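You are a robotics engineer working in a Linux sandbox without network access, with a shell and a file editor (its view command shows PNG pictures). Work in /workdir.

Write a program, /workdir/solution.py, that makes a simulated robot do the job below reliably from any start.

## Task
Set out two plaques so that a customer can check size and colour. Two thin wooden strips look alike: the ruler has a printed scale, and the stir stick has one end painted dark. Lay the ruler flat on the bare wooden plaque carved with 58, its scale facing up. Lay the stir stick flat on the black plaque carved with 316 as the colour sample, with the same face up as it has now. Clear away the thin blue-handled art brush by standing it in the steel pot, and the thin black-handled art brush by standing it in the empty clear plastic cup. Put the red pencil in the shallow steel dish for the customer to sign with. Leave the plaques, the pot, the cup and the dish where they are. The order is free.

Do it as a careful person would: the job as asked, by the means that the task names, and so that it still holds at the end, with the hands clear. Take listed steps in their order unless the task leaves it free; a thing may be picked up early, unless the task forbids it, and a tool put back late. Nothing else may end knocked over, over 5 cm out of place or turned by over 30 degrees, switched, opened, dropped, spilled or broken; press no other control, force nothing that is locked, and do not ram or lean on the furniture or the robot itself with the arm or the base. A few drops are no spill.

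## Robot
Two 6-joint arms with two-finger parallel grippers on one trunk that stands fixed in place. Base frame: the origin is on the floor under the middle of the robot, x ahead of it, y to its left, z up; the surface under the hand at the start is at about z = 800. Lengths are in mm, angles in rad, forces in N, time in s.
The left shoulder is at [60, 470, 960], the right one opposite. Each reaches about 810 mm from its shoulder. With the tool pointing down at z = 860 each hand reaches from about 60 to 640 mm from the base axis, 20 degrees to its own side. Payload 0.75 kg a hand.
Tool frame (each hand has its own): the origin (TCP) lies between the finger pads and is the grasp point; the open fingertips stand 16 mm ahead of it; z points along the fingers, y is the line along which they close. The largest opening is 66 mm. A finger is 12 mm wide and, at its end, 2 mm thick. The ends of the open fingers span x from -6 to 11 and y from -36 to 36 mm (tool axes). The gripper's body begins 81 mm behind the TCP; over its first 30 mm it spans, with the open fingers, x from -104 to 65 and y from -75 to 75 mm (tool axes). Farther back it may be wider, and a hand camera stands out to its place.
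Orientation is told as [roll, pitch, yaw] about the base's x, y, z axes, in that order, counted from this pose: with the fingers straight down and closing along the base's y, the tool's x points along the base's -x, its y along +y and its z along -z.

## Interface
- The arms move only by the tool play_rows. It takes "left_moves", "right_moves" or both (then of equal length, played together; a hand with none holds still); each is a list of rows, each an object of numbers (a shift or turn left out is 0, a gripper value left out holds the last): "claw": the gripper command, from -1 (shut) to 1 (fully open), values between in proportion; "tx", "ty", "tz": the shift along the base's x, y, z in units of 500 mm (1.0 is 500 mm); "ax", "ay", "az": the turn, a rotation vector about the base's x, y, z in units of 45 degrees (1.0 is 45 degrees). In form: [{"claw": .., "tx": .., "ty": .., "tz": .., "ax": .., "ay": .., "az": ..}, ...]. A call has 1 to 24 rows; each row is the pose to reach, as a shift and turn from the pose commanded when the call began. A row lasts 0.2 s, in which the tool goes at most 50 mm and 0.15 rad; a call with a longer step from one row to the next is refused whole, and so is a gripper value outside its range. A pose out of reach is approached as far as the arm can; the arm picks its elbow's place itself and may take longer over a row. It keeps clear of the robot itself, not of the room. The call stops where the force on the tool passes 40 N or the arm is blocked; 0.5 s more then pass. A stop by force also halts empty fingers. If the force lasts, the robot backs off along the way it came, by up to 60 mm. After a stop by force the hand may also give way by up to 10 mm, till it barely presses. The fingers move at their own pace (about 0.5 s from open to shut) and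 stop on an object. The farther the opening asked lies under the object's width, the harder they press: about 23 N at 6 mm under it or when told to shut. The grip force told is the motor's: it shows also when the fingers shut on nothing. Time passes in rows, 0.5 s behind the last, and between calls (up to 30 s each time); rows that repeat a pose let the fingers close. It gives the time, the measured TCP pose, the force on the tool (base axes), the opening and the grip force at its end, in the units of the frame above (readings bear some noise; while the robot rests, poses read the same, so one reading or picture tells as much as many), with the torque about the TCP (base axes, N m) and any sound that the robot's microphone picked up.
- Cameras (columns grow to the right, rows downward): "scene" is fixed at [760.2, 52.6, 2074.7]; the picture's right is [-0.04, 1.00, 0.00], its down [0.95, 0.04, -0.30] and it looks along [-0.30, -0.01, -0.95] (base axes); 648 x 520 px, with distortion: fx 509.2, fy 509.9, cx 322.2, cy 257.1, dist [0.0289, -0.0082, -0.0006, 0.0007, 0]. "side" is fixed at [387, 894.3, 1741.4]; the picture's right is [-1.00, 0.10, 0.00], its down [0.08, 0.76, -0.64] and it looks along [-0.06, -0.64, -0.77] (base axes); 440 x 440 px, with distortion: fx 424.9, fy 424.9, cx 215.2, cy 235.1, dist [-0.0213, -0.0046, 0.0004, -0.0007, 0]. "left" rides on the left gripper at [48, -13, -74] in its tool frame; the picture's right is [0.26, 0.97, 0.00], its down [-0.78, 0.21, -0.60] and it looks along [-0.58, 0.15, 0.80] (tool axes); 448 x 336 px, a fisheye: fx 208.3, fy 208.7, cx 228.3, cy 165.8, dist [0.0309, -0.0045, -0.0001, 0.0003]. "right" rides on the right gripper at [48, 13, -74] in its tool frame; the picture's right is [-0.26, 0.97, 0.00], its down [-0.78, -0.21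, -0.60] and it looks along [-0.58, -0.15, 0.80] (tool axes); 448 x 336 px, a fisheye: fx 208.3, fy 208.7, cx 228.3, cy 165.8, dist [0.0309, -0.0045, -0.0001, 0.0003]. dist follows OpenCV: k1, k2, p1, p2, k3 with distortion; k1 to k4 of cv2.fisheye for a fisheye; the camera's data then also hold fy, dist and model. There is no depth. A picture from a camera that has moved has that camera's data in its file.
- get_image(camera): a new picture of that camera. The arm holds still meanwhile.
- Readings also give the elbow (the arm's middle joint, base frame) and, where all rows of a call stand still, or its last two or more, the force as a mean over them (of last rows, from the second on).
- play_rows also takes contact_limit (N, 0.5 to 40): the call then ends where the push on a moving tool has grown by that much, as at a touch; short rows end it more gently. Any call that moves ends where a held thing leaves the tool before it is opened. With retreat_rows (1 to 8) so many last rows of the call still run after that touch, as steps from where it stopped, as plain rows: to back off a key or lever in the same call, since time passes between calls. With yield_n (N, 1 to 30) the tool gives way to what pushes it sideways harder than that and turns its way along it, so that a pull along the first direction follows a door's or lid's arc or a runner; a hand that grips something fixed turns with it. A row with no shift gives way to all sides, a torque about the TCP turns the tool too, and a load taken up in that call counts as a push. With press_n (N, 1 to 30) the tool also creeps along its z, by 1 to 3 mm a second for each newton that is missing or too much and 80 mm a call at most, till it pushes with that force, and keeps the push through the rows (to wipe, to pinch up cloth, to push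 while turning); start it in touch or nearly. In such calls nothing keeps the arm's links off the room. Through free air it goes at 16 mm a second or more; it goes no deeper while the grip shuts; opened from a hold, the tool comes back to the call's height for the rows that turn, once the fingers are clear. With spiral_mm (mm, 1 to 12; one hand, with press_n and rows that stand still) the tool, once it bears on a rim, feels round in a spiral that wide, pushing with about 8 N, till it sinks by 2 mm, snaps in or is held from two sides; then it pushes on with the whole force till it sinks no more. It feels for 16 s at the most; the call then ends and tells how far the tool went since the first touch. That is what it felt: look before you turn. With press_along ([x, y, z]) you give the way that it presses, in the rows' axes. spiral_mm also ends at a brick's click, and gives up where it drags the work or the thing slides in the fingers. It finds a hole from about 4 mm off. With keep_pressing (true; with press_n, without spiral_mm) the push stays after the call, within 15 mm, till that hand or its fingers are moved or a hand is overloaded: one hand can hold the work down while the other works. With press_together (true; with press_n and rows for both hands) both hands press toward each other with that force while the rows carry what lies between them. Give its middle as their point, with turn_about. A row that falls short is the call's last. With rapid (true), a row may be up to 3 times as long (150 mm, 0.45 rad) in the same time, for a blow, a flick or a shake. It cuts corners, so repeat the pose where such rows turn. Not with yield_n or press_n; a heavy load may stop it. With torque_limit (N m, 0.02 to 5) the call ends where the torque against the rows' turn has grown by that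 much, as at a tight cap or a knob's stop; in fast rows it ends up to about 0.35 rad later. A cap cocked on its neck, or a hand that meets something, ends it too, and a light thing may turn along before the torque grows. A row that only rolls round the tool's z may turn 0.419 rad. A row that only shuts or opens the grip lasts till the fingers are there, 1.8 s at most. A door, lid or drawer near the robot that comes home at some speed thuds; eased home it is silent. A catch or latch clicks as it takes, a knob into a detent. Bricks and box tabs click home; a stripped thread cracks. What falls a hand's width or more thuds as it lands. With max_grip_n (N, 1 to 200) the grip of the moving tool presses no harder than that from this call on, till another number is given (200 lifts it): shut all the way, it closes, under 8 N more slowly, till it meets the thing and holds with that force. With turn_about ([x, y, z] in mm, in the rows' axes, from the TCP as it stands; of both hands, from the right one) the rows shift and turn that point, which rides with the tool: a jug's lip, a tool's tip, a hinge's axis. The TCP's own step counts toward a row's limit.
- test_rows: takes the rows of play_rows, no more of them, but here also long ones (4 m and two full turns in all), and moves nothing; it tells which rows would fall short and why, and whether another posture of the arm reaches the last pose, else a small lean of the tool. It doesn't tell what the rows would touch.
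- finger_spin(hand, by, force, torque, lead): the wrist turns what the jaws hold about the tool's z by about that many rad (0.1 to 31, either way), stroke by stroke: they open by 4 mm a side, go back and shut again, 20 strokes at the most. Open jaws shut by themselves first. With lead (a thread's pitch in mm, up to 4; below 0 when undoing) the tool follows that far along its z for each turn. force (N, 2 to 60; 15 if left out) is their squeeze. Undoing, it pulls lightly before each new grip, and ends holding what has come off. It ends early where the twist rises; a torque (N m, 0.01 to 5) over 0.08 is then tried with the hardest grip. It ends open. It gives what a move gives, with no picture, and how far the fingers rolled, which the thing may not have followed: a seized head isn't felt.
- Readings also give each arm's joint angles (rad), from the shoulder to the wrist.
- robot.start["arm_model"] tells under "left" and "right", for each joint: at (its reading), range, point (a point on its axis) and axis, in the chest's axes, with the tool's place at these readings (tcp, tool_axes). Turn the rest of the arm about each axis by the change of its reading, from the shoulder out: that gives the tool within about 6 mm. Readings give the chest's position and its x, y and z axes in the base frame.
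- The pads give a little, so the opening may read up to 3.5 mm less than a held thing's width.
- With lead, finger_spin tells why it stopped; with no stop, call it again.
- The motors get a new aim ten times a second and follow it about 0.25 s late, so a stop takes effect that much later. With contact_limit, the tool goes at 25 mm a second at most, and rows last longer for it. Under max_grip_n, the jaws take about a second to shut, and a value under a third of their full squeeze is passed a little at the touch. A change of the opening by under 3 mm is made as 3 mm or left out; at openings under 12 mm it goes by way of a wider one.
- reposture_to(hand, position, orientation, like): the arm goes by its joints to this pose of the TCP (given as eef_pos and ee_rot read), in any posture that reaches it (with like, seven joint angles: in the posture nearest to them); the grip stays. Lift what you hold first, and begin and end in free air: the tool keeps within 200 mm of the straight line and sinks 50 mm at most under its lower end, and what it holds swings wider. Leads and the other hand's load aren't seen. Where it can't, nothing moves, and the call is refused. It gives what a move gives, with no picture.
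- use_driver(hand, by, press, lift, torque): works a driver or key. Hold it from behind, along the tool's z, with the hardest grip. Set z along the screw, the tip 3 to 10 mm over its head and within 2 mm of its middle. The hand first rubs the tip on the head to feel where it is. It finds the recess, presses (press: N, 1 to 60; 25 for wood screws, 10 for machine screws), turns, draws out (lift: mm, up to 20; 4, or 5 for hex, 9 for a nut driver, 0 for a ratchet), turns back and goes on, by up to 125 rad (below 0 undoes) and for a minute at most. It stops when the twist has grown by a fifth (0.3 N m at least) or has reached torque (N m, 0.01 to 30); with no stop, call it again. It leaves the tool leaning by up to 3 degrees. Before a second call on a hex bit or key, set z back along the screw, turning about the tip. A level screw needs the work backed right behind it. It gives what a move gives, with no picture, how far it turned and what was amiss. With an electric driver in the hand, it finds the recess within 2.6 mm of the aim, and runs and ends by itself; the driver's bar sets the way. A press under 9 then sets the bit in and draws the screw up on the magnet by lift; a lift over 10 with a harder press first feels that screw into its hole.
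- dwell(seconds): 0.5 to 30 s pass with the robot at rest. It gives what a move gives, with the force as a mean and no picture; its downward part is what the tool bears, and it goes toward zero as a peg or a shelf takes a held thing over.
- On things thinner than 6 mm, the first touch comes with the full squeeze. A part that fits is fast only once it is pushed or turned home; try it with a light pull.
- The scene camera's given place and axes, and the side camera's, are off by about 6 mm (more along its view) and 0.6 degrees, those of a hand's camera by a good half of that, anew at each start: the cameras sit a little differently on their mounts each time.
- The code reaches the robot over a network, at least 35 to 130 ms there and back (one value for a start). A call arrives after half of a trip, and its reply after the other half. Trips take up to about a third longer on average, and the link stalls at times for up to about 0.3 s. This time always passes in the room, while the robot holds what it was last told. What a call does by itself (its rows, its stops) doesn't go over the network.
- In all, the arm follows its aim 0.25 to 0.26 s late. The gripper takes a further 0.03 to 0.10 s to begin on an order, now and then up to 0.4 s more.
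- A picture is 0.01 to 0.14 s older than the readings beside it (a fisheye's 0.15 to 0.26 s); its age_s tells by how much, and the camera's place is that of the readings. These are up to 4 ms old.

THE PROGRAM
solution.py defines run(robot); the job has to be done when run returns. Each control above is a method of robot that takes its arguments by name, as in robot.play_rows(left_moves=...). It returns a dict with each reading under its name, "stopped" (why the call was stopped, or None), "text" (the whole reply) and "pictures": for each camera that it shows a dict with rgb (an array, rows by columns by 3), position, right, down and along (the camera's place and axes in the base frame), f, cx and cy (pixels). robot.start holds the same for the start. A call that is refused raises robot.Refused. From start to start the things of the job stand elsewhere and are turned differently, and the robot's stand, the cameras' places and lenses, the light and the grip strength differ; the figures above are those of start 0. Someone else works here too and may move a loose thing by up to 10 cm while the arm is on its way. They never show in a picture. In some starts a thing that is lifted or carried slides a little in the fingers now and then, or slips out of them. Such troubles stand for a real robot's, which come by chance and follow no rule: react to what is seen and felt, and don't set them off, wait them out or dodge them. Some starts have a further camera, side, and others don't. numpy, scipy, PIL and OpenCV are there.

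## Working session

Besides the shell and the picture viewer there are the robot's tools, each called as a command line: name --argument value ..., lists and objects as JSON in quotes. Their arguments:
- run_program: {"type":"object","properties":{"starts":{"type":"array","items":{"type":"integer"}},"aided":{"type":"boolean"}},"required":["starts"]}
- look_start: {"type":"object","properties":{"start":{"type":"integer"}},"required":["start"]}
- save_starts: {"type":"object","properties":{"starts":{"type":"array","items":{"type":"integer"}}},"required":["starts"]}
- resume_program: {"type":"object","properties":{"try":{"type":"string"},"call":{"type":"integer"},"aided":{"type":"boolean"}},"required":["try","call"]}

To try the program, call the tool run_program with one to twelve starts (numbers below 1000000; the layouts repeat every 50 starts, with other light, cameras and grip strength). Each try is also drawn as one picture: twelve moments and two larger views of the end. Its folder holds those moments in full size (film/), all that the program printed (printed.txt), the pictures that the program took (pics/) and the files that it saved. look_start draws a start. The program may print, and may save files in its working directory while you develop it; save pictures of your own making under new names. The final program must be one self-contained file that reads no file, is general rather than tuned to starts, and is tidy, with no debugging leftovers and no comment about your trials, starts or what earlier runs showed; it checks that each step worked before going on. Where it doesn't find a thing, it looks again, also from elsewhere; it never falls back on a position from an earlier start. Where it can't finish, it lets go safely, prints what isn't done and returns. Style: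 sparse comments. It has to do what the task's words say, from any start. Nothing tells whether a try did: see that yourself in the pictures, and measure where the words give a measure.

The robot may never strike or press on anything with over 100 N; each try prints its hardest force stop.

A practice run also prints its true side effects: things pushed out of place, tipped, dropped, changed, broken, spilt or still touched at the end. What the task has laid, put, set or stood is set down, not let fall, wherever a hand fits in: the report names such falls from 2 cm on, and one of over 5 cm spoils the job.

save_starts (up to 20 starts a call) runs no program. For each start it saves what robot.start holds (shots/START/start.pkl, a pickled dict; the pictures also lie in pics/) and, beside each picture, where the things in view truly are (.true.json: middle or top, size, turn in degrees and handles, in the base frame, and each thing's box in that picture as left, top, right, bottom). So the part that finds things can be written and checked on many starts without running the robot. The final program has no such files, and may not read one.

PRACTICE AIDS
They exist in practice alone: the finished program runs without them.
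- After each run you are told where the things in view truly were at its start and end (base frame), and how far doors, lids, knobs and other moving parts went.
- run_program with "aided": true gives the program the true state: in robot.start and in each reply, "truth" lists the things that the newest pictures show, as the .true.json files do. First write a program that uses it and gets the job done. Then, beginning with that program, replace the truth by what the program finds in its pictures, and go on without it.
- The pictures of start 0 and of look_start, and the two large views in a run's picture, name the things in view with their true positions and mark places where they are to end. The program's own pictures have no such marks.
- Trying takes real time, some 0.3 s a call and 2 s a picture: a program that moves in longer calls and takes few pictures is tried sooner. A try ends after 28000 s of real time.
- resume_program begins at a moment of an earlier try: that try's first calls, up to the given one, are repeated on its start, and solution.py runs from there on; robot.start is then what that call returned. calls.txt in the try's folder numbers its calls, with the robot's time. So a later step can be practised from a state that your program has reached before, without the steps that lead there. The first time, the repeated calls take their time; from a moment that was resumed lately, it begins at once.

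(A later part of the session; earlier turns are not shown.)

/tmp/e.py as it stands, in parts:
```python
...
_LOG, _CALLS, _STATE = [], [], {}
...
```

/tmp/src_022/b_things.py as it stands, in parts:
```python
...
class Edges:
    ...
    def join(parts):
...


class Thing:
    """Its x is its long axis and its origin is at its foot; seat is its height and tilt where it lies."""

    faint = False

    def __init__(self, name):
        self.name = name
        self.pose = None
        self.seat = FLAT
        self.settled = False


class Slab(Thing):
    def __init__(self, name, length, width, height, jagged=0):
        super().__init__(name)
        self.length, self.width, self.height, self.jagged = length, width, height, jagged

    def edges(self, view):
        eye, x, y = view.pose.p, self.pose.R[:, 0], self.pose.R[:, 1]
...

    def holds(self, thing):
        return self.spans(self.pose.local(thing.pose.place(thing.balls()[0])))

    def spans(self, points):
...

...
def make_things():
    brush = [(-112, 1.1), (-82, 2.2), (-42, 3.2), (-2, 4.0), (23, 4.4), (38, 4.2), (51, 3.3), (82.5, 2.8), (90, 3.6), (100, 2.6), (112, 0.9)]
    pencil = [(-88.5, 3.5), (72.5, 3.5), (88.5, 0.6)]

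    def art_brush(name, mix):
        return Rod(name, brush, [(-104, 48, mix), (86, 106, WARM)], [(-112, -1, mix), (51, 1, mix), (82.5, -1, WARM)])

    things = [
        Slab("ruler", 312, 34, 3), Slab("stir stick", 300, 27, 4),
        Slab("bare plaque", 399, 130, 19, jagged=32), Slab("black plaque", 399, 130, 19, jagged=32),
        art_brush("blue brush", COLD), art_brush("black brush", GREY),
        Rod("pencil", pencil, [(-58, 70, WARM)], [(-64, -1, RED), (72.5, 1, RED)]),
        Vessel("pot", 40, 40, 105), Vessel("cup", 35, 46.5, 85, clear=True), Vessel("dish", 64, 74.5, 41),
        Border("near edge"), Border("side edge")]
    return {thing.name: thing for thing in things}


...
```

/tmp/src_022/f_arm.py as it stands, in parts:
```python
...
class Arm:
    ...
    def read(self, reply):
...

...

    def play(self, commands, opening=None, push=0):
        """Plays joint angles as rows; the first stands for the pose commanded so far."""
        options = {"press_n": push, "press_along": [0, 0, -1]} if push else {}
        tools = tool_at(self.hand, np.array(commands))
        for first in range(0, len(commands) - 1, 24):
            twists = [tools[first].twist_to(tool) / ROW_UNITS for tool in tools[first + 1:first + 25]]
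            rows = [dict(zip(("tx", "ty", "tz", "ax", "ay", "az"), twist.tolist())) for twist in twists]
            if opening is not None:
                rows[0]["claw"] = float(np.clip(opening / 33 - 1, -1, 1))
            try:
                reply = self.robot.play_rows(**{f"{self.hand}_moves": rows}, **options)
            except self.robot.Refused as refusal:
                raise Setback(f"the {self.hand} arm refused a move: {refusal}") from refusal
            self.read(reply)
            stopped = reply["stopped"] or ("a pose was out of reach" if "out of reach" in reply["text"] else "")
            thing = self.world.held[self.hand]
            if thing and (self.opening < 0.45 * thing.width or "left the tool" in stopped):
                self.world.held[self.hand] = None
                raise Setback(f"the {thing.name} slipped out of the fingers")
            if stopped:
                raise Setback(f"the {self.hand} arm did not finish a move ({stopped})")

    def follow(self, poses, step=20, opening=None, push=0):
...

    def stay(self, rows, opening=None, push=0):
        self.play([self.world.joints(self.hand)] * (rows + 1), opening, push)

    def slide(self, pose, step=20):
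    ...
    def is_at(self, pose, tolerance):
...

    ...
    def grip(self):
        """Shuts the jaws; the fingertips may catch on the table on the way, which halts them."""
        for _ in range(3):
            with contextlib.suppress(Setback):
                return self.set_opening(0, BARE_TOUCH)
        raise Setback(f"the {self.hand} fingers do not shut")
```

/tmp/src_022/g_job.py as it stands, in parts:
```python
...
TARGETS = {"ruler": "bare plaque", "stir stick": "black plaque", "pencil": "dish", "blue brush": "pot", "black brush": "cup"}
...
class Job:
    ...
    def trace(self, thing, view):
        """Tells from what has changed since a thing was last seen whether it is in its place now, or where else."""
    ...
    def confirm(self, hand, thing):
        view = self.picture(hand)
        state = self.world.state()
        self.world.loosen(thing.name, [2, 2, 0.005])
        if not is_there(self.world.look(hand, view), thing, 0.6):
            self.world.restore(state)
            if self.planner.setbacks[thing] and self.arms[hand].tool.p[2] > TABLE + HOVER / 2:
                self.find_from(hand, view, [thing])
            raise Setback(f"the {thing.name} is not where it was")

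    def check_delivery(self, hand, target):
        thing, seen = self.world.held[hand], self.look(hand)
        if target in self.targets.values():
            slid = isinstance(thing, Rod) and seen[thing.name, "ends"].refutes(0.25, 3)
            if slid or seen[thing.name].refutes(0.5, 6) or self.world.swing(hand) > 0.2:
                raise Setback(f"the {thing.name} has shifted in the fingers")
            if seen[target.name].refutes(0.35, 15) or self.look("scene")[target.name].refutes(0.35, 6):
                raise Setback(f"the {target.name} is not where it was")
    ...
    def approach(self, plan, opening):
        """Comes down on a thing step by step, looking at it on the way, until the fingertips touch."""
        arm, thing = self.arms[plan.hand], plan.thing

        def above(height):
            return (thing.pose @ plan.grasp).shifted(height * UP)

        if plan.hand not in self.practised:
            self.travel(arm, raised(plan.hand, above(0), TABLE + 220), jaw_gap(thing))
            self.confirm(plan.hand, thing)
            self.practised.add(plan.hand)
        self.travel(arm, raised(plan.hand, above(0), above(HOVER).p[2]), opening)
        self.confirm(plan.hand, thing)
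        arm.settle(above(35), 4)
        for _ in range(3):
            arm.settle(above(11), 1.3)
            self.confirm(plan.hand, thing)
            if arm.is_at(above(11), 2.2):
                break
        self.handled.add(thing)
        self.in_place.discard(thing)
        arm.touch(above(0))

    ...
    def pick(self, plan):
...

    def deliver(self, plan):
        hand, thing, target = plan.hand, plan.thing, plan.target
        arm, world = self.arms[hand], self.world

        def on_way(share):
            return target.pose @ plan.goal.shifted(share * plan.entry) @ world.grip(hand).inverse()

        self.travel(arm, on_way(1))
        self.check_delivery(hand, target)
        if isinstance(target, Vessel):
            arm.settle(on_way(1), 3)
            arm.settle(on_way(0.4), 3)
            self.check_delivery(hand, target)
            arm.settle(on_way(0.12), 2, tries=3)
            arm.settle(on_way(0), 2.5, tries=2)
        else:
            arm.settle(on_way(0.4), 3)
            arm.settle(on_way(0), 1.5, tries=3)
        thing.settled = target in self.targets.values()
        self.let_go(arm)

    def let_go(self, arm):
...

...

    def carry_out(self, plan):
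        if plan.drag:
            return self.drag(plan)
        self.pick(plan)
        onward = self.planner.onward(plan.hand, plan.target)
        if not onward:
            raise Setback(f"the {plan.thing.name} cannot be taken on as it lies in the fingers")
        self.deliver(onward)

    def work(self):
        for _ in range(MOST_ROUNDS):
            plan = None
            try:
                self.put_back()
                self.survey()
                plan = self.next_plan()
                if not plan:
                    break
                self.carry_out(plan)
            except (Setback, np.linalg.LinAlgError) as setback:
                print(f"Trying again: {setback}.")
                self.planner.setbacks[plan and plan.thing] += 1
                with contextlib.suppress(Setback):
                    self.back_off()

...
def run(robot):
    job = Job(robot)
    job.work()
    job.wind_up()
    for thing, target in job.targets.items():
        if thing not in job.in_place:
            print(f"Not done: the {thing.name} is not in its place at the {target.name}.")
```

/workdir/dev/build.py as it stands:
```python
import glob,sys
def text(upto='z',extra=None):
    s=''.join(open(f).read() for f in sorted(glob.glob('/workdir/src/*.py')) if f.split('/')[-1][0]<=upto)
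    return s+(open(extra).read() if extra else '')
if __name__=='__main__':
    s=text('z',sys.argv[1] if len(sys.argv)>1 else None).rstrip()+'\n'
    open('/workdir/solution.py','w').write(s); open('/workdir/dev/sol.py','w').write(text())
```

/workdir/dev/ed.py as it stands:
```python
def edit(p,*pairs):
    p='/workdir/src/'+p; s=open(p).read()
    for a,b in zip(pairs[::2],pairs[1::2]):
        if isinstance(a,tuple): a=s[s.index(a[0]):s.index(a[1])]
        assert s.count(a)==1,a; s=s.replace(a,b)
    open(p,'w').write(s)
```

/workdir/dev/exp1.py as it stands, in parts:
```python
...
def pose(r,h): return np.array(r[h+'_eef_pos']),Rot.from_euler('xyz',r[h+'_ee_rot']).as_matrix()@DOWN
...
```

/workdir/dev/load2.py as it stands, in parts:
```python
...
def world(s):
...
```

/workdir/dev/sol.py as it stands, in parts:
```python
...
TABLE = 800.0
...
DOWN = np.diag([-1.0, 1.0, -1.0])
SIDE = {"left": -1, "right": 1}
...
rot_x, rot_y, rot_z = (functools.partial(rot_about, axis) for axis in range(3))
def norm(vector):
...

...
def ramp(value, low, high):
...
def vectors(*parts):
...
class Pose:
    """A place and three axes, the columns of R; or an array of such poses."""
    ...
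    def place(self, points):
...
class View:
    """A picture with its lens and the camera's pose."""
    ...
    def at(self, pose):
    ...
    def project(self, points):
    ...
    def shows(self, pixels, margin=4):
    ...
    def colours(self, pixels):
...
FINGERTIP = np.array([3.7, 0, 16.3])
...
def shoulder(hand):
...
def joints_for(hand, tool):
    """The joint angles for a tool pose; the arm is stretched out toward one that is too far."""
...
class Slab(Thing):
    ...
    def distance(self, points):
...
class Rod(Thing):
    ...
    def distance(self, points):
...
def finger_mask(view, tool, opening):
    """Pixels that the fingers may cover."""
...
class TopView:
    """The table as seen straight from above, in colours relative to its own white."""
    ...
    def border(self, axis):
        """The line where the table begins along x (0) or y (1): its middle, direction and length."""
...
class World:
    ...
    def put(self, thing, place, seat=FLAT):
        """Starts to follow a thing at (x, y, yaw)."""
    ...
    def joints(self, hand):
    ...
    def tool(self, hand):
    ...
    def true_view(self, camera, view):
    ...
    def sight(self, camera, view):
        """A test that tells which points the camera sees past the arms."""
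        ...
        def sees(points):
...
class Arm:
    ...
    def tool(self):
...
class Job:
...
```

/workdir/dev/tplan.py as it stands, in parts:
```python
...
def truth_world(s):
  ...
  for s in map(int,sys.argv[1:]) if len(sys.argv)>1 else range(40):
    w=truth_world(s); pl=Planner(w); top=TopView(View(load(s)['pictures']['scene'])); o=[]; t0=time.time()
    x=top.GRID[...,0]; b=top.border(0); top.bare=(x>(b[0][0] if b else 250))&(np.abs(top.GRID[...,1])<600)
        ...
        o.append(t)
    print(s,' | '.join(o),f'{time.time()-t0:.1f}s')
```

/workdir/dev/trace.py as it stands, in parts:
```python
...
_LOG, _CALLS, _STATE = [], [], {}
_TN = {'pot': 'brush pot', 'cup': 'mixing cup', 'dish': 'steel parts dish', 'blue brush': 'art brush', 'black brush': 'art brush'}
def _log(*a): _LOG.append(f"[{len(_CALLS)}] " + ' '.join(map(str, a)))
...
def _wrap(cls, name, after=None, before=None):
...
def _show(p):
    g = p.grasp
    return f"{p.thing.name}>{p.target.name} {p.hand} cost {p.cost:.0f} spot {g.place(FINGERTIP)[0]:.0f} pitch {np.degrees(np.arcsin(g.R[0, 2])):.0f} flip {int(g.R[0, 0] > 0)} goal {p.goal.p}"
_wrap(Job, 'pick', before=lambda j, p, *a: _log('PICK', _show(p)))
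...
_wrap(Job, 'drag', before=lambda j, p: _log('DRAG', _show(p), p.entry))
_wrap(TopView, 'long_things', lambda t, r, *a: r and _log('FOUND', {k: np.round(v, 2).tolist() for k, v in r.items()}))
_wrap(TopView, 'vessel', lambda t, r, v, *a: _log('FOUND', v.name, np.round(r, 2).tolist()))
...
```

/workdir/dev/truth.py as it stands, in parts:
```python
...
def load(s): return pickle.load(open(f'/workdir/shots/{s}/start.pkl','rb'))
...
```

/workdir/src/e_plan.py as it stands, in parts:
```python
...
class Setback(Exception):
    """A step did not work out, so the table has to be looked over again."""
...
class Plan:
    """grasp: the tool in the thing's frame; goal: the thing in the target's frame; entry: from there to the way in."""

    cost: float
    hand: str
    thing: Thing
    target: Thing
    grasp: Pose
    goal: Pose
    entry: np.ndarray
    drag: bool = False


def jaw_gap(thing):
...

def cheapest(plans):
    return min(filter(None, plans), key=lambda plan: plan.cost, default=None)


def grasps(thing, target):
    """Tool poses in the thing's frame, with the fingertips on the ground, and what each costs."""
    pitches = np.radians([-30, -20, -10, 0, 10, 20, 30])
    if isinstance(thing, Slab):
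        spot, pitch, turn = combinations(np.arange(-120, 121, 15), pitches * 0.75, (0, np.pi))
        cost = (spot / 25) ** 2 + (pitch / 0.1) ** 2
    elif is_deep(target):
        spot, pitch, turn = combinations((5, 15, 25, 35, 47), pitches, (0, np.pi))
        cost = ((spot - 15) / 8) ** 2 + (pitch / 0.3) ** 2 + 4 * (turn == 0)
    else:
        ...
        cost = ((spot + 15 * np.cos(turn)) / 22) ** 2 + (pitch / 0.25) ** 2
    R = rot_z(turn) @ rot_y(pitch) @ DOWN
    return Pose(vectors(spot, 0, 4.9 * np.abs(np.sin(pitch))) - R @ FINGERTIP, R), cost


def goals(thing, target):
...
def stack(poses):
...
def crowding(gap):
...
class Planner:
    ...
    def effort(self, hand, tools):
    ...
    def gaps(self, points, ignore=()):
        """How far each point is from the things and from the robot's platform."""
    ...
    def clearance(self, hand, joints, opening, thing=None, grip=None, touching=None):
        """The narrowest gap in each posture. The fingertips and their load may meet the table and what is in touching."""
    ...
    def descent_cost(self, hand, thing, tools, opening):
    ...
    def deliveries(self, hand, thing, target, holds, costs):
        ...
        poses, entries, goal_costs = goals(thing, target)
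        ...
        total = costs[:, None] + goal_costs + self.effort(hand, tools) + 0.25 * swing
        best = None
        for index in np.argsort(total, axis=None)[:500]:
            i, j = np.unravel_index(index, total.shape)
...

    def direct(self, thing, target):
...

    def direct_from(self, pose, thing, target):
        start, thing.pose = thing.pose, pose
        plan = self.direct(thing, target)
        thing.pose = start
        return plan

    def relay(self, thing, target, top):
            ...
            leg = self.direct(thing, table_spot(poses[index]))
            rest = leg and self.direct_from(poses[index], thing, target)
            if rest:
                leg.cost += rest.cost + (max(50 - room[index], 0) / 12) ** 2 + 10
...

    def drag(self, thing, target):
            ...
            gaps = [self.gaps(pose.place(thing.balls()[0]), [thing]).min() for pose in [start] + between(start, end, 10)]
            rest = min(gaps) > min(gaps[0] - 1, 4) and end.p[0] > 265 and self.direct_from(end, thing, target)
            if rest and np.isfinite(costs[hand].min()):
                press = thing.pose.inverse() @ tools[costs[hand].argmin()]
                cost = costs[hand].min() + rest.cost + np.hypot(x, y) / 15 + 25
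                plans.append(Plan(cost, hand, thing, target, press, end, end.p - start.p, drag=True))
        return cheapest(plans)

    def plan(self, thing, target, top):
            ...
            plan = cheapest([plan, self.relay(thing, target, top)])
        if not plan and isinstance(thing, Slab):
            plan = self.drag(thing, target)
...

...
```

```bash
cd /workdir/dev; export OMP_NUM_THREADS=1; cat > faces2.py <<'E'
import pickle,glob
from sol import *
rows=[]; ims=[]
for f in sorted(glob.glob('/workdir/runs/*/faces.pkl')):
    for s in pickle.load(open(f,'rb')):
        v=View(s['pic']).at(Pose(*s['cam'])); P=Pose(*s['pose']); tool=Pose(*s['tool'])
        h=tool.p[2]-816
        x,y=np.meshgrid(np.arange(-150,150,0.5),np.arange(-13,13.1,0.5))
        pts=P.place(vectors(x,y,3).reshape(-1,3)).reshape(*x.shape,3)
        px=v.project(pts); g=v.colours(px)[...,0]
        cov=finger_mask(v,tool,s['opening']); ok=v.shows(px); c,r=np.moveaxis(np.where(ok[...,None],px,0).astype(int),-1,0); ok&=~cov[r,c]
        near=ndimage.binary_erosion(ok&(norm(pts-v.pose.p)<norm(pts-v.pose.p).min()+25),np.ones((1,21)))
        lg=np.log(g+10)
        bp=ndimage.gaussian_filter(lg,(2,1.5))-ndimage.gaussian_filter(lg,(2,6))
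        rows.append((s['run'],s['call'],round(h),s['tilt'],near.sum(),round(float(bp[near].std()*1000),1) if near.sum() else -1))
        ims.append((g*(0.5+0.5*near)).astype(np.uint8))
for lo,hi in ((0,40),(40,150),(150,400)):
    up=sorted([r for r in rows if lo<=r[2]<hi and r[3]==0],key=lambda r:r[-1]); dn=[r for r in rows if lo<=r[2]<hi and r[3]==180]
    print(lo,hi,len(up),'up',up[:5],up[len(up)//2],up[-1],'\n down',dn)
low=sorted([i for i,r in enumerate(rows) if r[2]<40],key=lambda i:rows[i][-1])
cv2.imwrite('/workdir/view/h.png',np.vstack([np.hstack([ims[i] for i in low[k:k+2]]) for k in list(range(0,20,2))+[50,80]]))
E
python faces2.py
```

```text
0 40 87 up [('020_start76', 21, 13, 0, np.int64(8571), 23.1), ('022_start114', 13, 11, 0, np.int64(8689), 23.7), ('023_start137', 11, 10, 0, np.int64(8558), 23.7), ('025_start154', 10, 12, 0, np.int64(3080), 23.7), ('014_start37', 10, 12, 0, np.int64(8574), 24.3)] ('014_start59', 11, 12, 0, np.int64(8731), 26.3) ('025_start152', 11, 15, 0, np.int64(2952), 31.0) 
 down [('023_start128', 138, 14, 180, np.int64(5525), 4.8), ('023_start128', 151, 12, 180, np.int64(8594), 5.5), ('025_start152', 77, 12, 180, np.int64(2797), 5.3), ('025_start154', 60, 12, 180, np.int64(2991), 6.3)]
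40 150 93 up [('020_start76', 7, 103, 0, np.int64(12635), 13.8), ('017_start70', 10, 104, 0, np.int64(11249), 14.4), ('020_start76', 18, 98, 0, np.int64(12486), 14.5), ('022_start114', 8, 102, 0, np.int64(12776), 14.6), ('023_start137', 7, 102, 0, np.int64(12705), 14.6)] ('014_start51', 8, 101, 0, np.int64(12417), 17.8) ('022_start101', 8, 101, 0, np.int64(12386), 22.8) 
 down [('023_start128', 135, 108, 180, np.int64(11345), 3.9), ('023_start128', 147, 102, 180, np.int64(12417), 3.5), ('025_start152', 74, 107, 180, np.int64(5037), 3.2), ('025_start154', 54, 101, 180, np.int64(5319), 4.0)]
150 400 105 up [('018_start109', 8, 271, 0, np.int64(10318), 3.4), ('018_start127', 11, 275, 0, np.int64(2523), 4.2), ('018_start100', 11, 276, 0, np.int64(2290), 4.3), ('018_start109', 14, 278, 0, np.int64(17971), 4.3), ('018_start106', 8, 272, 0, np.int64(17619), 5.1)] ('015_start51', 6, 203, 0, np.int64(14245), 15.3) ('014_start30', 6, 196, 0, np.int64(15099), 20.7) 
 down [('025_start152', 36, 204, 180, np.int64(1987), 1.2), ('025_start154', 34, 207, 180, np.int64(2195), 11.5)]
```

View /workdir/view/h.png

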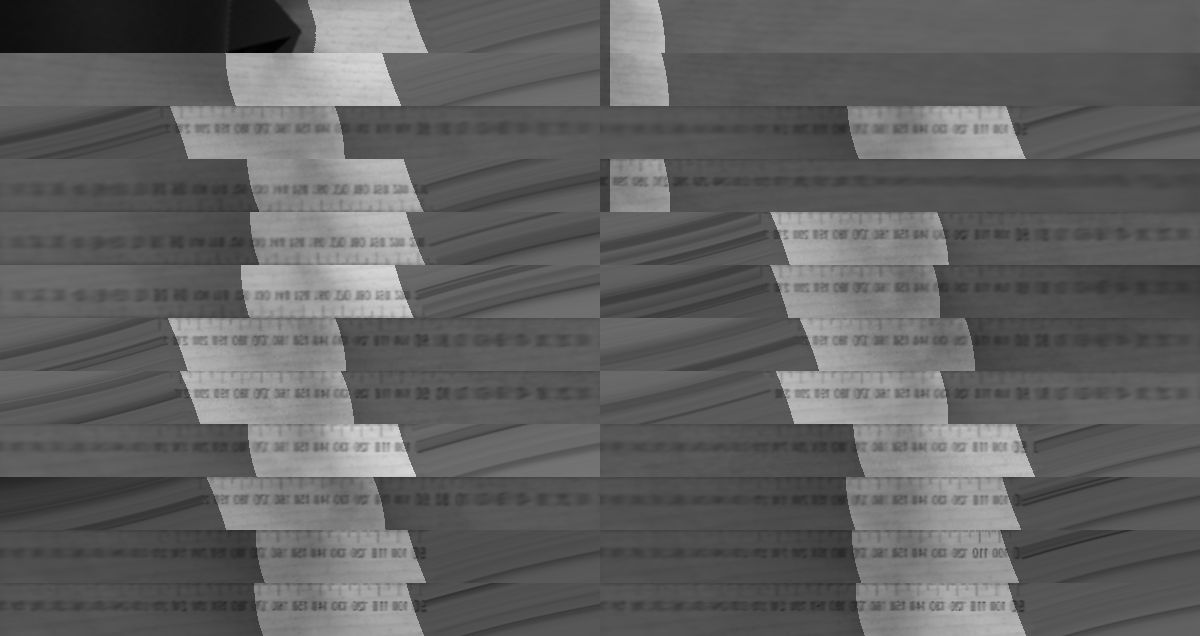

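```bash
cd /workdir/dev; export OMP_NUM_THREADS=1; python - <<'E'
from ed import edit
edit('b_things.py','''        self.settled = False


class Slab(Thing):
    def __init__(self, name, length, width, height, jagged=0):
        super().__init__(name)
        self.length, self.width, self.height, self.jagged = length, width, height, jagged
''','''        self.settled = False
        self.overturned = False


class Slab(Thing):
    def __init__(self, name, length, width, height, jagged=0, printed=False):
        super().__init__(name)
        self.length, self.width, self.height, self.jagged, self.printed = length, width, height, jagged, printed
''',
'''    def holds(self, thing):
        return self.spans(''','''    def shows_print(self, view, sees):
        """Whether the upper face bears print, seen from close by; unlike the wood's grain, it changes along the strip."""
        x, y = np.meshgrid(np.arange(6 - self.length / 2, self.length / 2 - 6, 0.5), np.arange(4 - self.width / 2, self.width / 2 - 4, 0.5))
        points = self.pose.place(vectors(x, y, self.height))
        away = norm(points - view.pose.p)
        near = ndimage.binary_erosion(sees(points.reshape(-1, 3)).reshape(x.shape) & (away < away.min() + 25), np.ones((1, 21)))
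        shade = np.log(view.colours(view.project(points))[..., 0] + 10)
        detail = ndimage.gaussian_filter(shade, (2, 1.5)) - ndimage.gaussian_filter(shade, (2, 6))
        return detail[near].std() > 0.013 if near.sum() > 1000 else not self.overturned

    def holds(self, thing):
        return self.spans(''',
'Slab("ruler", 312, 34, 3),','Slab("ruler", 312, 34, 3, printed=True),',
'''    faint = False

''','''    faint = printed = False

''')
edit('e_plan.py','''    goal: Pose
    entry: np.ndarray
    drag: bool = False
''','''    goal: Pose = None
    entry: np.ndarray = None
    means: str = "carry"
''',
'''    R = rot_z(turn) @ rot_y(pitch) @ DOWN
    return Pose(vectors(spot, 0, 4.9 * np.abs(np.sin(pitch))) - R @ FINGERTIP, R), cost

''','''    return grasp_at(spot, pitch, turn), cost


def somersault(strip, grasp):
    """Tool poses in a strip's frame: the first three raise it by one end till it hangs, the rest lay it on its other face."""
    spot, half = grasp.place(FINGERTIP)[0], strip.length / 2
    radius, angles = abs(spot) + half, np.linspace(0.35, np.pi / 2, 10)
    x = np.r_[abs(spot) - 20, abs(spot) - 70, [40] * 7, half - radius * np.sin(angles)]
    z = np.r_[120, 220, [radius + 18] * 7, radius * np.cos(angles) + 3]
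    swing = np.r_[0, 0, np.linspace(0, 0.9, 7), 0.9 - 0.7 * ramp(angles, 1, np.pi / 2)]
    R = rot_y(-np.sign(spot) * swing) @ grasp.R
    return Pose(vectors(np.sign(spot) * x, 0, z) - R @ FINGERTIP, R)

''',
'''def grasps(thing, target):
    """Tool poses in the thing's frame, with the fingertips on the ground, and what each costs."""
''','''def grasp_at(spot, pitch, turn):
    """The tool in a thing's frame, with the fingertips on the ground."""
    R = rot_z(turn) @ rot_y(pitch) @ DOWN
    return Pose(vectors(spot, 0, 4.9 * np.abs(np.sin(pitch))) - R @ FINGERTIP, R)


def grasps(thing, target):
    """The ways to grasp a thing, and what each costs."""
''',
'''    def direct_from(self, pose, thing, target):
        start, thing.pose = thing.pose, pose
        plan = self.direct(thing, target)
        thing.pose = start
        return plan
''','''    def turn_over(self, thing, target):
        """The plan that turns a strip over, end for end, where it lies on the table."""
        plans = []
        for hand, end, turn in itertools.product(SIDE, (-1, 1), (0, np.pi)):
            grasp = grasp_at(end * (thing.length / 2 - 13), 0.2 * end * np.cos(turn), turn)
            tools = thing.pose @ somersault(thing, grasp)
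            gap = self.clearance(hand, joints_for(hand, tools), jaw_gap(thing), thing, touching=thing).min()
            swept = thing.pose.place(vectors(end * (thing.length / 2 + np.array([10, 50, 90])), 0, [20, 60, 100]))
            cost = (self.descent_cost(hand, thing, stack([thing.pose @ grasp]), jaw_gap(thing))[0]
                    + self.effort(hand, tools).max() + crowding(gap - 3) + crowding(self.gaps(swept, [thing]).min() - 15))
            if np.isfinite(cost) and thing.pose.p[2] < TABLE + 1:
                plans.append(Plan(cost, hand, thing, target, grasp, means="turn"))
        return cheapest(plans)

    def next_step(self, thing, target):
        return self.turn_over(thing, target) if thing.overturned else self.direct(thing, target)
''',
'''            rest = leg and self.direct_from(poses[index], thing, target)
''','''            with supposing(thing, poses[index]):
                rest = leg and self.next_step(thing, target)
''',
'''            rest = min(gaps) > min(gaps[0] - 1, 4) and end.p[0] > 265 and self.direct_from(end, thing, target)
''','''            with supposing(thing, end):
                rest = min(gaps) > min(gaps[0] - 1, 4) and end.p[0] > 265 and self.direct(thing, target)
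''',
'end.p - start.p, drag=True)','end.p - start.p, "drag")',
'''        plan = self.direct(thing, target)
        if not plan or''','''        plan = self.next_step(thing, target)
        if not plan or''',
'''def cheapest(plans):
''','''@contextlib.contextmanager
def supposing(thing, pose):
    start, thing.pose = thing.pose, pose
    try:
        yield
    finally:
        thing.pose = start


def cheapest(plans):
''')
edit('f_arm.py','''    def play(self, commands, opening=None, push=0):
        """Plays joint angles as rows; the first stands for the pose commanded so far."""
        options = {"press_n": push, "press_along": [0, 0, -1]} if push else {}
''','''    def play(self, commands, opening=None, push=0, **options):
        """Plays joint angles as rows; the first stands for the pose commanded so far."""
        if push:
            options.update(press_n=push, press_along=[0, 0, -1])
''','''    def stay(self, rows, opening=None, push=0):
        self.play([self.world.joints(self.hand)] * (rows + 1), opening, push)
''','''    def stay(self, rows, opening=None, push=0, **options):
        self.play([self.world.joints(self.hand)] * (rows + 1), opening, push, **options)
''','''        raise Setback(f"the {self.hand} fingers do not shut")
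''','''        raise Setback(f"the {self.hand} fingers do not shut")

    @contextlib.contextmanager
    def loose_grip(self):
        """Holds so lightly that the load pivots between the fingertips under its own weight."""
        try:
            self.stay(3, 0, max_grip_n=1.5)
            yield
        finally:
            self.stay(5, 0, max_grip_n=200)
''')
edit('g_job.py','''            raise Setback(f"the {thing.name} is not where it was")

''','''            raise Setback(f"the {thing.name} is not where it was")
        return self.world.true_view(hand, view)

    def check_face(self, hand, thing, view):
        if thing.printed and thing.shows_print(view, self.world.sight(hand, view)) == thing.overturned:
            thing.overturned = not thing.overturned
            raise Setback(f"the {thing.name} lies with its scale {'down' if thing.overturned else 'up'}")

''','''            self.confirm(plan.hand, thing)
            if arm.is_at(above(11), 2.2):
                break
''','''            view = self.confirm(plan.hand, thing)
            if arm.is_at(above(11), 2.2):
                break
        self.check_face(plan.hand, thing, view)
''','''    def deliver(self, plan):
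''','''    def turn_over(self, plan):
        arm, thing = self.arms[plan.hand], plan.thing
        way = list(thing.pose @ somersault(thing, plan.grasp))
        self.pick(plan)
        with arm.loose_grip():
            arm.follow(way[:3])
        arm.follow(way[3:])
        thing.overturned = False
        self.let_go(arm)

    def deliver(self, plan):
''',('''    def carry_out(self, plan):''','''        self.pick(plan)
        onward'''),'''    def carry(self, plan):
''','self.carry_out(plan)','{"carry": self.carry, "drag": self.drag, "turn": self.turn_over}[plan.means](plan)',
'if thing not in job.in_place:','if thing not in job.in_place or thing.overturned:')
E
sed -i 's/p\.drag/(p.means=="drag")/g' tplan.py
python - <<'E'
s=open('/workdir/dev/trace.py').read()
s=s.replace("goal {p.goal.p}","goal {p.goal and p.goal.p} {p.means}")
s=s.replace("_wrap(TopView, 'long_things'","_wrap(Slab, 'shows_print', lambda t, r, *a: _log('PRINT', r))\n_wrap(TopView, 'long_things'")
open('/workdir/dev/trace.py','w').write(s)
E
python build.py trace.py; cat > tturn.py <<'E'
from tplan import *
for s in map(int,sys.argv[1:]) if len(sys.argv)>1 else range(40):
    w=truth_world(s); pl=Planner(w); top=TopView(View(load(s)['pictures']['scene'])); o=[]; t0=time.time()
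    x=top.GRID[...,0]; b=top.border(0); top.bare=(x>(b[0][0] if b else 250))&(np.abs(top.GRID[...,1])<600)
    for n in ('ruler','stir stick'):
        th=w.things[n]; th.overturned=True; home=th.pose
        for k in range(2 if n=='ruler' else 1):
            if k: tg=w.things[TARGETS[n]].pose; w.put(th,[*tg.p[:2],tg.yaw],Pose([0,0,819],np.eye(3)))
            p=pl.plan(th,w.things[TARGETS[n]],top)
            o.append('NONE' if not p else f"{p.hand[0]} {p.means} {p.cost:.0f}"+(f" {p.target.pose.p[:2]}" if p.means=='carry' else ''))
        w.put(th,[*home.p[:2],home.yaw])
    print(s,' | '.join(o),f'{time.time()-t0:.1f}s')
E
python tturn.py
```

```text
0 r turn 1 | NONE | l carry 21 [500. 400.] 4.2s
1 r turn 0 | r carry 14 [ 470. -350.] | l carry 11 [440. 340.] 1.0s
2 r carry 12 [ 470. -410.] | r carry 12 [ 470. -410.] | l carry 12 [440. 250.] 10.1s
3 r carry 32 [ 350. -410.] | r carry 18 [ 380. -410.] | l carry 18 [410. 250.] 5.9s
4 r carry 12 [ 410. -410.] | r carry 13 [ 410. -410.] | l carry 11 [350. 280.] 0.9s
5 r turn 0 | r carry 12 [ 470. -380.] | l carry 15 [470. 280.] 2.6s
6 r turn 0 | NONE | l carry 19 [350. 250.] 8.5s
7 r carry 21 [ 260. -200.] | NONE | l carry 33 [380. 370.] 26.8s
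8 r carry 42 [ 380. -200.] | r carry 41 [ 380. -200.] | l carry 12 [410. 190.] 22.4s
9 r carry 16 [ 500. -380.] | NONE | l drag 30 7.3s
10 r carry 18 [ 320. -350.] | r carry 18 [ 320. -350.] | l carry 17 [470. 400.] 2.8s
11 r carry 62 [ 410. -170.] | NONE | l carry 18 [500. 340.] 8.7s
12 r carry 11 [ 440. -380.] | r carry 11 [ 440. -380.] | l carry 18 [410. 220.] 5.0s
13 r carry 24 [ 380. -290.] | r carry 26 [ 380. -290.] | l carry 15 [380. 310.] 20.6s
14 r carry 16 [ 410. -380.] | r carry 15 [ 410. -380.] | l carry 26 [350. 430.] 10.7s
15 r carry 15 [ 440. -410.] | r carry 15 [ 440. -410.] | l carry 23 [410. 400.] 9.3s
16 r turn 0 | r carry 11 [ 380. -380.] | l carry 11 [350. 250.] 4.8s
17 r turn 0 | r carry 23 [ 470. -380.] | l carry 16 [440. 310.] 6.1s
18 r drag 28 | NONE | l carry 21 [440. 280.] 18.1s
19 r turn 0 | r carry 12 [ 470. -380.] | l carry 17 [440. 220.] 1.6s
20 r carry 17 [ 410. -410.] | r carry 17 [ 410. -410.] | l carry 23 [380. 250.] 8.8s
21 r carry 12 [ 440. -380.] | r carry 12 [ 470. -380.] | l carry 15 [470. 400.] 4.2s
22 r drag 25 | NONE | l carry 14 [380. 160.] 19.2s
23 r carry 13 [ 410. -380.] | r carry 16 [ 470. -380.] | l carry 12 [350. 220.] 0.8s
24 r turn 1 | NONE | l carry 31 [410. 160.] 2.8s
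25 r carry 17 [ 470. -410.] | r carry 19 [ 470. -410.] | l carry 15 [410. 340.] 6.7s
26 r carry 21 [ 500. -410.] | NONE | l carry 18 [410. 190.] 4.9s
27 r carry 15 [ 320. -350.] | r carry 14 [ 440. -350.] | l carry 12 [410. 280.] 4.4s
28 r drag 33 | NONE | l carry 12 [410. 340.] 7.6s
29 r carry 11 [ 410. -410.] | r carry 12 [ 410. -410.] | l carry 20 [320. 280.] 4.7s
30 r turn 0 | r carry 16 [ 500. -410.] | l carry 17 [470. 280.] 4.3s
31 r drag 25 | NONE | l carry 12 [290. 400.] 26.7s
32 r turn 0 | r carry 12 [ 470. -410.] | l carry 12 [380. 160.] 5.6s
33 r carry 14 [ 440. -410.] | r carry 14 [ 440. -410.] | l carry 12 [350. 310.] 4.2s
34 r carry 14 [ 410. -410.] | r carry 17 [ 410. -410.] | l carry 17 [470. 340.] 9.8s
35 r turn 5 | r carry 21 [ 440. -410.] | l carry 14 [350. 280.] 11.2s
36 r carry 16 [ 470. -410.] | r carry 19 [ 470. -410.] | l carry 12 [410. 190.] 6.0s
37 r turn 4 | r carry 16 [ 470. -380.] | l carry 19 [440. 250.] 1.9s
38 r carry 31 [ 380. -440.] | r carry 26 [ 380. -440.] | l carry 22 [320. 190.] 22.4s
39 r turn 0 | r carry 13 [ 440. -380.] | l carry 12 [350. 250.] 0.7s
```

```bash
cd /workdir/dev; export OMP_NUM_THREADS=1; python - <<'E'
from ed import edit
edit('e_plan.py','if not plan and isinstance(thing, Slab):','if not plan and isinstance(thing, Slab) and not self.direct(thing, target):')
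E
python build.py trace.py; cat > tturn.py <<'E'
from tplan import *
for s in map(int,sys.argv[1:]) if len(sys.argv)>1 else range(40):
    w=truth_world(s); pl=Planner(w); top=TopView(View(load(s)['pictures']['scene'])); o=[]; t0=time.time()
    for n in ('ruler','stir stick','pencil','blue brush','black brush'):
        top.bare|=w.things[n].distance(top.points(TABLE))<25
    x=top.GRID[...,0]; b=top.border(0); top.bare|=(x>(b[0][0] if b else 250))&(x<420)&(np.abs(top.GRID[...,1])<560)
    for n in ('stir stick','pencil','blue brush','black brush'):
        th=w.things[n]; tn=TARGETS[n]; p=pl.plan(th,w.things[tn],top)
        if p and p.target.name=='table': th.pose=p.target.pose; p=pl.plan(th,w.things[tn],top)
        if p: th.pose=p.target.pose@p.goal; th.settled=True
    t0=time.time()
    n='ruler'; th=w.things[n]; th.overturned=True; home=th.pose
    for k in range(2):
        if k: tg=w.things[TARGETS[n]].pose; w.put(th,[*tg.p[:2],tg.yaw],Pose([0,0,819],np.eye(3)))
        p=pl.plan(th,w.things[TARGETS[n]],top)
        o.append('NONE' if not p else f"{p.hand[0]} {p.means} {p.cost:.0f}"+(f" {p.target.pose.p[:2]}" if p.means=='carry' else ''))
    print(s,' | '.join(o),f'{time.time()-t0:.1f}s',flush=True)
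E
(python tturn.py $(seq 0 19) > /tmp/a.txt & python tturn.py $(seq 20 39) > /tmp/b.txt; wait); cat /tmp/a.txt /tmp/b.txt
```

```text
0 NONE | NONE 3.2s
1 r carry 11 [ 410. -380.] | r carry 13 [ 470. -410.] 0.5s
2 r carry 10 [ 470. -410.] | r carry 11 [ 470. -410.] 0.7s
3 r carry 30 [ 320. -410.] | r carry 14 [ 260. -440.] 5.9s
4 r carry 11 [ 410. -410.] | r carry 12 [ 410. -410.] 0.5s
5 r turn 0 | r carry 12 [ 470. -440.] 0.2s
6 r turn 0 | r carry 20 [ 500. -500.] 0.6s
7 r carry 13 [ 410. -530.] | r carry 13 [ 410. -530.] 2.8s
8 r carry 16 [ 380. -380.] | r carry 19 [ 440. -500.] 2.3s
9 NONE | NONE 3.1s
10 r carry 10 [ 410. -410.] | r carry 11 [ 410. -410.] 1.7s
11 r carry 17 [ 500. -410.] | NONE 3.5s
12 r carry 11 [ 440. -380.] | r carry 11 [ 440. -380.] 0.6s
13 r carry 11 [ 440. -500.] | r carry 12 [ 440. -500.] 3.1s
14 r carry 10 [ 410. -380.] | r carry 11 [ 410. -380.] 1.4s
15 r carry 11 [ 410. -440.] | r carry 12 [ 440. -470.] 0.4s
16 r carry 10 [ 380. -440.] | r carry 11 [ 380. -440.] 1.4s
17 r turn 0 | r carry 23 [ 440. -350.] 1.5s
18 r carry 28 [ 320. -470.] | r carry 14 [ 320. -470.] 5.3s
19 r turn 0 | r carry 12 [ 470. -410.] 1.3s
20 r carry 15 [ 410. -410.] | r carry 12 [ 440. -440.] 0.6s
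21 r carry 11 [ 410. -380.] | r carry 11 [ 470. -440.] 2.0s
22 r carry 11 [ 410. -470.] | r carry 11 [ 410. -470.] 0.7s
23 r carry 11 [ 440. -440.] | r carry 13 [ 470. -440.] 2.5s
24 r turn 1 | NONE 0.6s
25 r carry 11 [ 470. -440.] | r carry 17 [ 470. -410.] 0.5s
26 r carry 19 [ 500. -410.] | NONE 1.1s
27 r carry 12 [ 440. -350.] | r carry 12 [ 440. -350.] 1.1s
28 NONE | NONE 2.8s
29 r carry 11 [ 410. -380.] | r carry 13 [ 410. -380.] 5.6s
30 r turn 0 | r carry 18 [ 500. -410.] 0.3s
31 r carry 12 [ 440. -500.] | r carry 12 [ 440. -500.] 1.8s
32 r turn 0 | r carry 11 [ 470. -470.] 0.2s
33 r carry 12 [ 440. -410.] | r carry 10 [ 440. -470.] 0.5s
34 r carry 19 [ 410. -410.] | r carry 17 [ 500. -440.] 0.5s
35 r turn 5 | r carry 18 [ 410. -410.] 0.5s
36 r carry 10 [ 470. -470.] | r carry 17 [ 470. -410.] 2.1s
37 r carry 11 [ 410. -380.] | r carry 18 [ 500. -410.] 3.6s
38 r carry 20 [ 380. -470.] | r carry 17 [ 440. -470.] 1.2s
39 r turn 0 | r carry 16 [ 320. -500.] 1.6s
```

```bash
cd /workdir/dev; export OMP_NUM_THREADS=1; python - <<'E'
from ed import edit
edit('e_plan.py','''        best = None
        for index in np.argsort(rough''','''        rough += thing.overturned * (np.maximum(norm(poses.p - shoulder(nearest)) - 420, 0) / 20) ** 2
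        best = None
        for index in np.argsort(rough''')
E
python build.py trace.py; (python tturn.py $(seq 0 19) > /tmp/a.txt & python tturn.py $(seq 20 39) > /tmp/b.txt; wait); cat /tmp/a.txt /tmp/b.txt | grep -c NONE;  cat /tmp/a.txt /tmp/b.txt | grep  "NONE\|carry [2-9]"
```

```text
6
0 r carry 11 [ 410. -410.] | NONE 2.5s
3 r carry 30 [ 320. -410.] | r carry 14 [ 260. -440.] 6.7s
9 r carry 17 [ 440. -410.] | NONE 1.2s
11 r carry 19 [ 410. -380.] | NONE 1.7s
17 r turn 0 | r carry 23 [ 440. -380.] 1.5s
18 r carry 28 [ 320. -470.] | r carry 14 [ 320. -470.] 4.8s
24 r turn 1 | NONE 0.6s
26 r carry 11 [ 440. -440.] | NONE 1.0s
28 r carry 17 [ 440. -410.] | NONE 1.4s
38 r carry 20 [ 380. -470.] | r carry 17 [ 440. -470.] 1.4s
```

```bash
cd /workdir/dev; cat > exp7.py <<'E'

_sp, _to, _ji = Slab.shows_print, Job.turn_over, Job.__init__
def _sp2(t, v, s):
    r = _sp(t, v, s)
    return r if _STATE.get('flipped') else not r
def _to2(j, p):
    _to(j, p)
    x = [t for t in _STATE['r'].get('truth', []) if t['name'] == p.thing.name]
    _log('TURNED', p.thing.name, x and (x[0]['centre'], x[0]['yaw'], x[0]['tilt']))
    if p.thing.name == 'ruler': _STATE['flipped'] = True
def _ji2(j, robot):
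    _ji(j, robot)
    j.things['stir stick'].overturned = True
    j.targets = {t: j.targets[t] for t in list(j.targets)}
Slab.shows_print, Job.turn_over, Job.__init__ = _sp2, _to2, _ji2
E
cat trace.py exp7.py > /tmp/e.py; python build.py /tmp/e.py
```

```text
(no output)
```

run_program --starts '[151,169,162]' --aided true

```text
start 151: the program ran to its end; ended at 396 s after 233 calls; force stops 0; side effects: stir stick tipped; picture: runs/026_start151/film.png
truly, at the start (base frame, mm): ruler middle [392.0, -379.0, 801.0], turned -91.0 degrees; bare plaque middle [625.0, -351.0, 809.0], turned 80.0 degrees; stir stick middle [436.0, 154.0, 802.0], turned -92.0 degrees; black plaque middle [560.0, 161.0, 809.0], turned -90.0 degrees; art brush middle [274.0, 302.0, 805.0], turned 100.0 degrees; brush pot middle [437.0, -78.0, 852.0], turned 82.0 degrees; art brush middle [285.0, -327.0, 805.0], turned -113.0 degrees; mixing cup middle [309.0, -94.0, 843.0], turned 126.0 degrees; pencil middle [306.0, 145.0, 804.0], turned 0.0 degrees; steel parts dish middle [430.0, 591.0, 820.0], turned 45.0 degrees
truly, at the end (base frame, mm): ruler middle [617.0, -345.0, 821.0], turned -100.0 degrees; bare plaque middle [625.0, -351.0, 809.0], turned 80.0 degrees; stir stick middle [553.0, 165.0, 821.0], turned -90.0 degrees; black plaque middle [560.0, 161.0, 809.0], turned -90.0 degrees; art brush middle [436.0, -104.0, 899.0], turned -93.0 degrees; brush pot middle [437.0, -78.0, 852.0], turned 82.0 degrees; art brush middle [330.0, -129.0, 890.0], turned -58.0 degrees; mixing cup middle [309.0, -93.0, 843.0], turned 126.0 degrees; pencil middle [420.0, 553.0, 833.0], turned 74.0 degrees; steel parts dish middle [430.0, 591.0, 820.0], turned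 45.0 degrees
Trying again: the ruler lies with its scale down.
Trying again: the ruler lies with its scale down.

start 169: the program ran to its end; ended at 522 s after 305 calls; force stops 1, the hardest at 40 N; side effects: stir stick tipped; picture: runs/026_start169/film.png
truly, at the start (base frame, mm): ruler middle [462.0, -414.0, 801.0], turned -100.0 degrees; bare plaque middle [610.0, -350.0, 809.0], turned -90.0 degrees; stir stick middle [484.0, 102.0, 802.0], turned -94.0 degrees; black plaque middle [610.0, 111.0, 809.0], turned -90.0 degrees; art brush middle [353.0, 304.0, 805.0], turned -98.0 degrees; brush pot middle [500.0, -110.0, 852.0], turned -90.0 degrees; art brush middle [324.0, -446.0, 805.0], turned 80.0 degrees; mixing cup middle [347.0, -161.0, 843.0], turned 92.0 degrees; pencil middle [388.0, -26.0, 804.0], turned 52.0 degrees; steel parts dish middle [501.0, 477.0, 820.0], turned 63.0 degrees; right table drawer middle [511.0, -255.0, 701.0], slid to 0.0 (shut 0.0, open 320.0)
truly, at the end (base frame, mm): ruler middle [609.0, -352.0, 821.0], turned 90.0 degrees; bare plaque middle [610.0, -350.0, 809.0], turned -90.0 degrees; stir stick middle [600.0, 133.0, 821.0], turned -90.0 degrees; black plaque middle [610.0, 111.0, 809.0], turned -90.0 degrees; art brush middle [526.0, -116.0, 899.0], turned -14.0 degrees; brush pot middle [500.0, -110.0, 852.0], turned -90.0 degrees; art brush middle [307.0, -159.0, 891.0], turned -178.0 degrees; mixing cup middle [348.0, -161.0, 843.0], turned 92.0 degrees; pencil middle [489.0, 510.0, 833.0], turned 105.0 degrees; steel parts dish middle [501.0, 477.0, 820.0], turned 63.0 degrees
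truly, parts that move: right table drawer slides from 0 (shut) to 320 (open) mm: 0 at the start, 0 to 0 on the way, 0 at the end; middle table drawer slides from 0 (shut) to 320 (open) mm: 0 at the start, 0 to 0 on the way, 0 at the end
Trying again: the ruler is not where it was.
Trying again: the ruler lies with its scale down.
Trying again: the ruler lies with its scale down.
Trying again: the stir stick slipped out of the fingers.

start 162: the program ran to its end; ended at 442 s after 257 calls; force stops 0; side effects: stir stick tipped; picture: runs/026_start162/film.png
truly, at the start (base frame, mm): ruler middle [449.0, -343.0, 801.0], turned 87.0 degrees; bare plaque middle [574.0, -330.0, 809.0], turned 93.0 degrees; stir stick middle [420.0, 140.0, 802.0], turned -90.0 degrees; black plaque middle [560.0, 111.0, 809.0], turned -90.0 degrees; art brush middle [335.0, 320.0, 805.0], turned 95.0 degrees; brush pot middle [429.0, -99.0, 852.0], turned -1.0 degrees; art brush middle [319.0, -436.0, 805.0], turned -63.0 degrees; mixing cup middle [308.0, -167.0, 843.0], turned 161.0 degrees; pencil middle [283.0, 84.0, 804.0], turned -52.0 degrees; steel parts dish middle [476.0, 474.0, 820.0], turned -111.0 degrees
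truly, at the end (base frame, mm): ruler middle [575.0, -332.0, 821.0], turned -88.0 degrees; bare plaque middle [574.0, -330.0, 809.0], turned 93.0 degrees; stir stick middle [558.0, 131.0, 821.0], turned -90.0 degrees; black plaque middle [560.0, 111.0, 809.0], turned -90.0 degrees; art brush middle [453.0, -111.0, 899.0], turned -26.0 degrees; brush pot middle [429.0, -99.0, 852.0], turned -1.0 degrees; art brush middle [303.0, -207.0, 890.0], turned -96.0 degrees; mixing cup middle [308.0, -166.0, 843.0], turned 161.0 degrees; pencil middle [444.0, 474.0, 832.0], turned 0.0 degrees; steel parts dish middle [476.0, 474.0, 820.0], turned -111.0 degrees
Trying again: the ruler lies with its scale down.
Trying again: the ruler lies with its scale down.
```

```bash
cd /workdir; for d in runs/026_*; do echo $d; grep "PICK\|PRINT\|TURNED\|SETBACK\|Error" $d/log.txt | cut -c1-130; done
```

```text
runs/026_start151
[3] PICK ruler>bare plaque right cost 1 spot 0 pitch 0 flip 1 goal [ 0.  10.  24.4] carry
[11] PRINT True
[11] SETBACK the ruler lies with its scale down
[16] PICK ruler>bare plaque right cost 0 spot -143 pitch 11 flip 1 goal None turn
[22] PRINT True
[34] TURNED ruler ([391.0, -393.0, 801.0], 88.0, 180)
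[37] PICK ruler>bare plaque right cost 1 spot 0 pitch 0 flip 1 goal [ 0.  10.  24.4] carry
[43] PRINT False
[43] SETBACK the ruler lies with its scale down
[48] PICK ruler>bare plaque right cost 0 spot -143 pitch 11 flip 0 goal None turn
[53] PRINT False
[65] TURNED ruler ([391.0, -409.0, 801.0], -92.0, 0)
[67] PICK ruler>bare plaque right cost 2 spot 15 pitch 0 flip 0 goal [ 0.  10.  24.4] carry
[72] PRINT True
[87] PICK stir stick>table left cost 17 spot 0 pitch 0 flip 0 goal [0. 0. 2.] carry
[113] PICK stir stick>black plaque left cost 8 spot -137 pitch 11 flip 1 goal None turn
[134] TURNED stir stick ([411.0, 352.0, 802.0], -121.0, 180)
[136] PICK stir stick>black plaque left cost 2 spot -15 pitch 0 flip 1 goal [ 0. 10. 24.] carry
[159] PICK pencil>dish left cost 0 spot 12 pitch 0 flip 1 goal [-11.2 -41.6  36.6] carry
[183] PICK blue brush>pot left cost 7 spot 25 pitch 10 flip 1 goal [ -0.  -29.9 108.6] carry
[209] PICK black brush>cup right cost 1 spot 15 pitch 0 flip 1 goal [ 23.1 -40.  101. ] carry
runs/026_start162
[3] PICK ruler>bare plaque right cost 0 spot 0 pitch 0 flip 1 goal [ 0.   0.  21.5] carry
[11] PRINT True
[11] SETBACK the ruler lies with its scale down
[16] PICK ruler>table right cost 11 spot 0 pitch 0 flip 0 goal [0. 0. 2.] carry
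[21] PRINT True
[37] PICK ruler>bare plaque right cost 0 spot 143 pitch -11 flip 0 goal None turn
[44] PRINT True
[58] TURNED ruler ([434.0, -392.0, 801.0], 89.0, 180)
[61] PICK ruler>bare plaque right cost 0 spot 0 pitch 0 flip 1 goal [ 0.   0.  21.5] carry
[67] PRINT False
[67] SETBACK the ruler lies with its scale down
[72] PICK ruler>bare plaque right cost 0 spot -143 pitch 11 flip 1 goal None turn
[79] PRINT False
[93] TURNED ruler ([435.0, -407.0, 801.0], -90.0, 0)
[96] PICK ruler>bare plaque right cost 0 spot 0 pitch 0 flip 1 goal [ 0.   0.  21.5] carry
[102] PRINT True
[119] PICK stir stick>table left cost 14 spot 0 pitch 0 flip 0 goal [0. 0. 2.] carry
[142] PICK stir stick>black plaque left cost 1 spot -137 pitch 11 flip 1 goal None turn
[161] TURNED stir stick ([279.0, 302.0, 802.0], -91.0, 180)
[163] PICK stir stick>black plaque left cost 4 spot -15 pitch 0 flip 1 goal [20.   0.  26.5] carry
[184] PICK pencil>dish left cost 0 spot -12 pitch 0 flip 0 goal [-43.1   0.   36.6] carry
[207] PICK blue brush>pot left cost 8 spot 25 pitch 10 flip 1 goal [ 25.9 -15.  108.6] carry
[234] PICK black brush>cup right cost 1 spot 15 pitch -10 flip 1 goal [ -0.  -46.2 101. ] carry
runs/026_start169
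[3] PICK ruler>bare plaque right cost 0 spot 0 pitch 0 flip 1 goal [ 0.   0.  24.4] carry
[12] SETBACK the ruler is not where it was
[17] PICK ruler>bare plaque right cost 1 spot 0 pitch 0 flip 1 goal [ 0.   0.  24.4] carry
[23] PRINT True
[23] SETBACK the ruler lies with its scale down
[28] PICK ruler>table right cost 18 spot 15 pitch 0 flip 0 goal [0. 0. 2.] carry
[33] PRINT True
[49] PICK ruler>bare plaque right cost 6 spot 143 pitch -11 flip 0 goal None turn
[55] PRINT True
[68] TURNED ruler ([440.0, -397.0, 801.0], -90.0, 180)
[71] PICK ruler>bare plaque right cost 1 spot 0 pitch 0 flip 1 goal [ 0.   0.  24.4] carry
[77] PRINT False
[77] SETBACK the ruler lies with its scale down
[82] PICK stir stick>table left cost 13 spot -15 pitch 0 flip 0 goal [0. 0. 2.] carry
[108] PICK stir stick>black plaque left cost 1 spot -137 pitch 11 flip 0 goal None turn
[120] SETBACK the stir stick slipped out of the fingers
[124] PICK stir stick>black plaque left cost 2 spot -137 pitch 11 flip 0 goal None turn
[141] TURNED stir stick ([414.0, 214.0, 802.0], -119.0, 180)
[143] PICK stir stick>black plaque left cost 7 spot -30 pitch 0 flip 1 goal [20.  10.  28.8] carry
[165] PICK pencil>dish left cost 4 spot 25 pitch -20 flip 1 goal [-11.2  41.6  36.6] carry
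[173] SETBACK the left arm did not finish a move (stopped in row 1 (left hand): the force on the tool passed its limit at 40 N (th
[189] PICK blue brush>table left cost 12 spot -12 pitch 0 flip 0 goal [0. 0. 2.] carry
[210] PICK blue brush>pot right cost 2 spot 15 pitch -10 flip 1 goal [ 28.9  -7.7 108.6] carry
[237] PICK black brush>cup right cost 1 spot 15 pitch -10 flip 1 goal [-44.6  11.9 101. ] carry
[263] PICK ruler>bare plaque right cost 0 spot -143 pitch 11 flip 1 goal None turn
[269] PRINT False
[282] TURNED ruler ([438.0, -412.0, 801.0], 91.0, 0)
[285] PICK ruler>bare plaque right cost 1 spot 0 pitch 0 flip 0 goal [ 0.   0.  24.4] carry
[290] PRINT True
```

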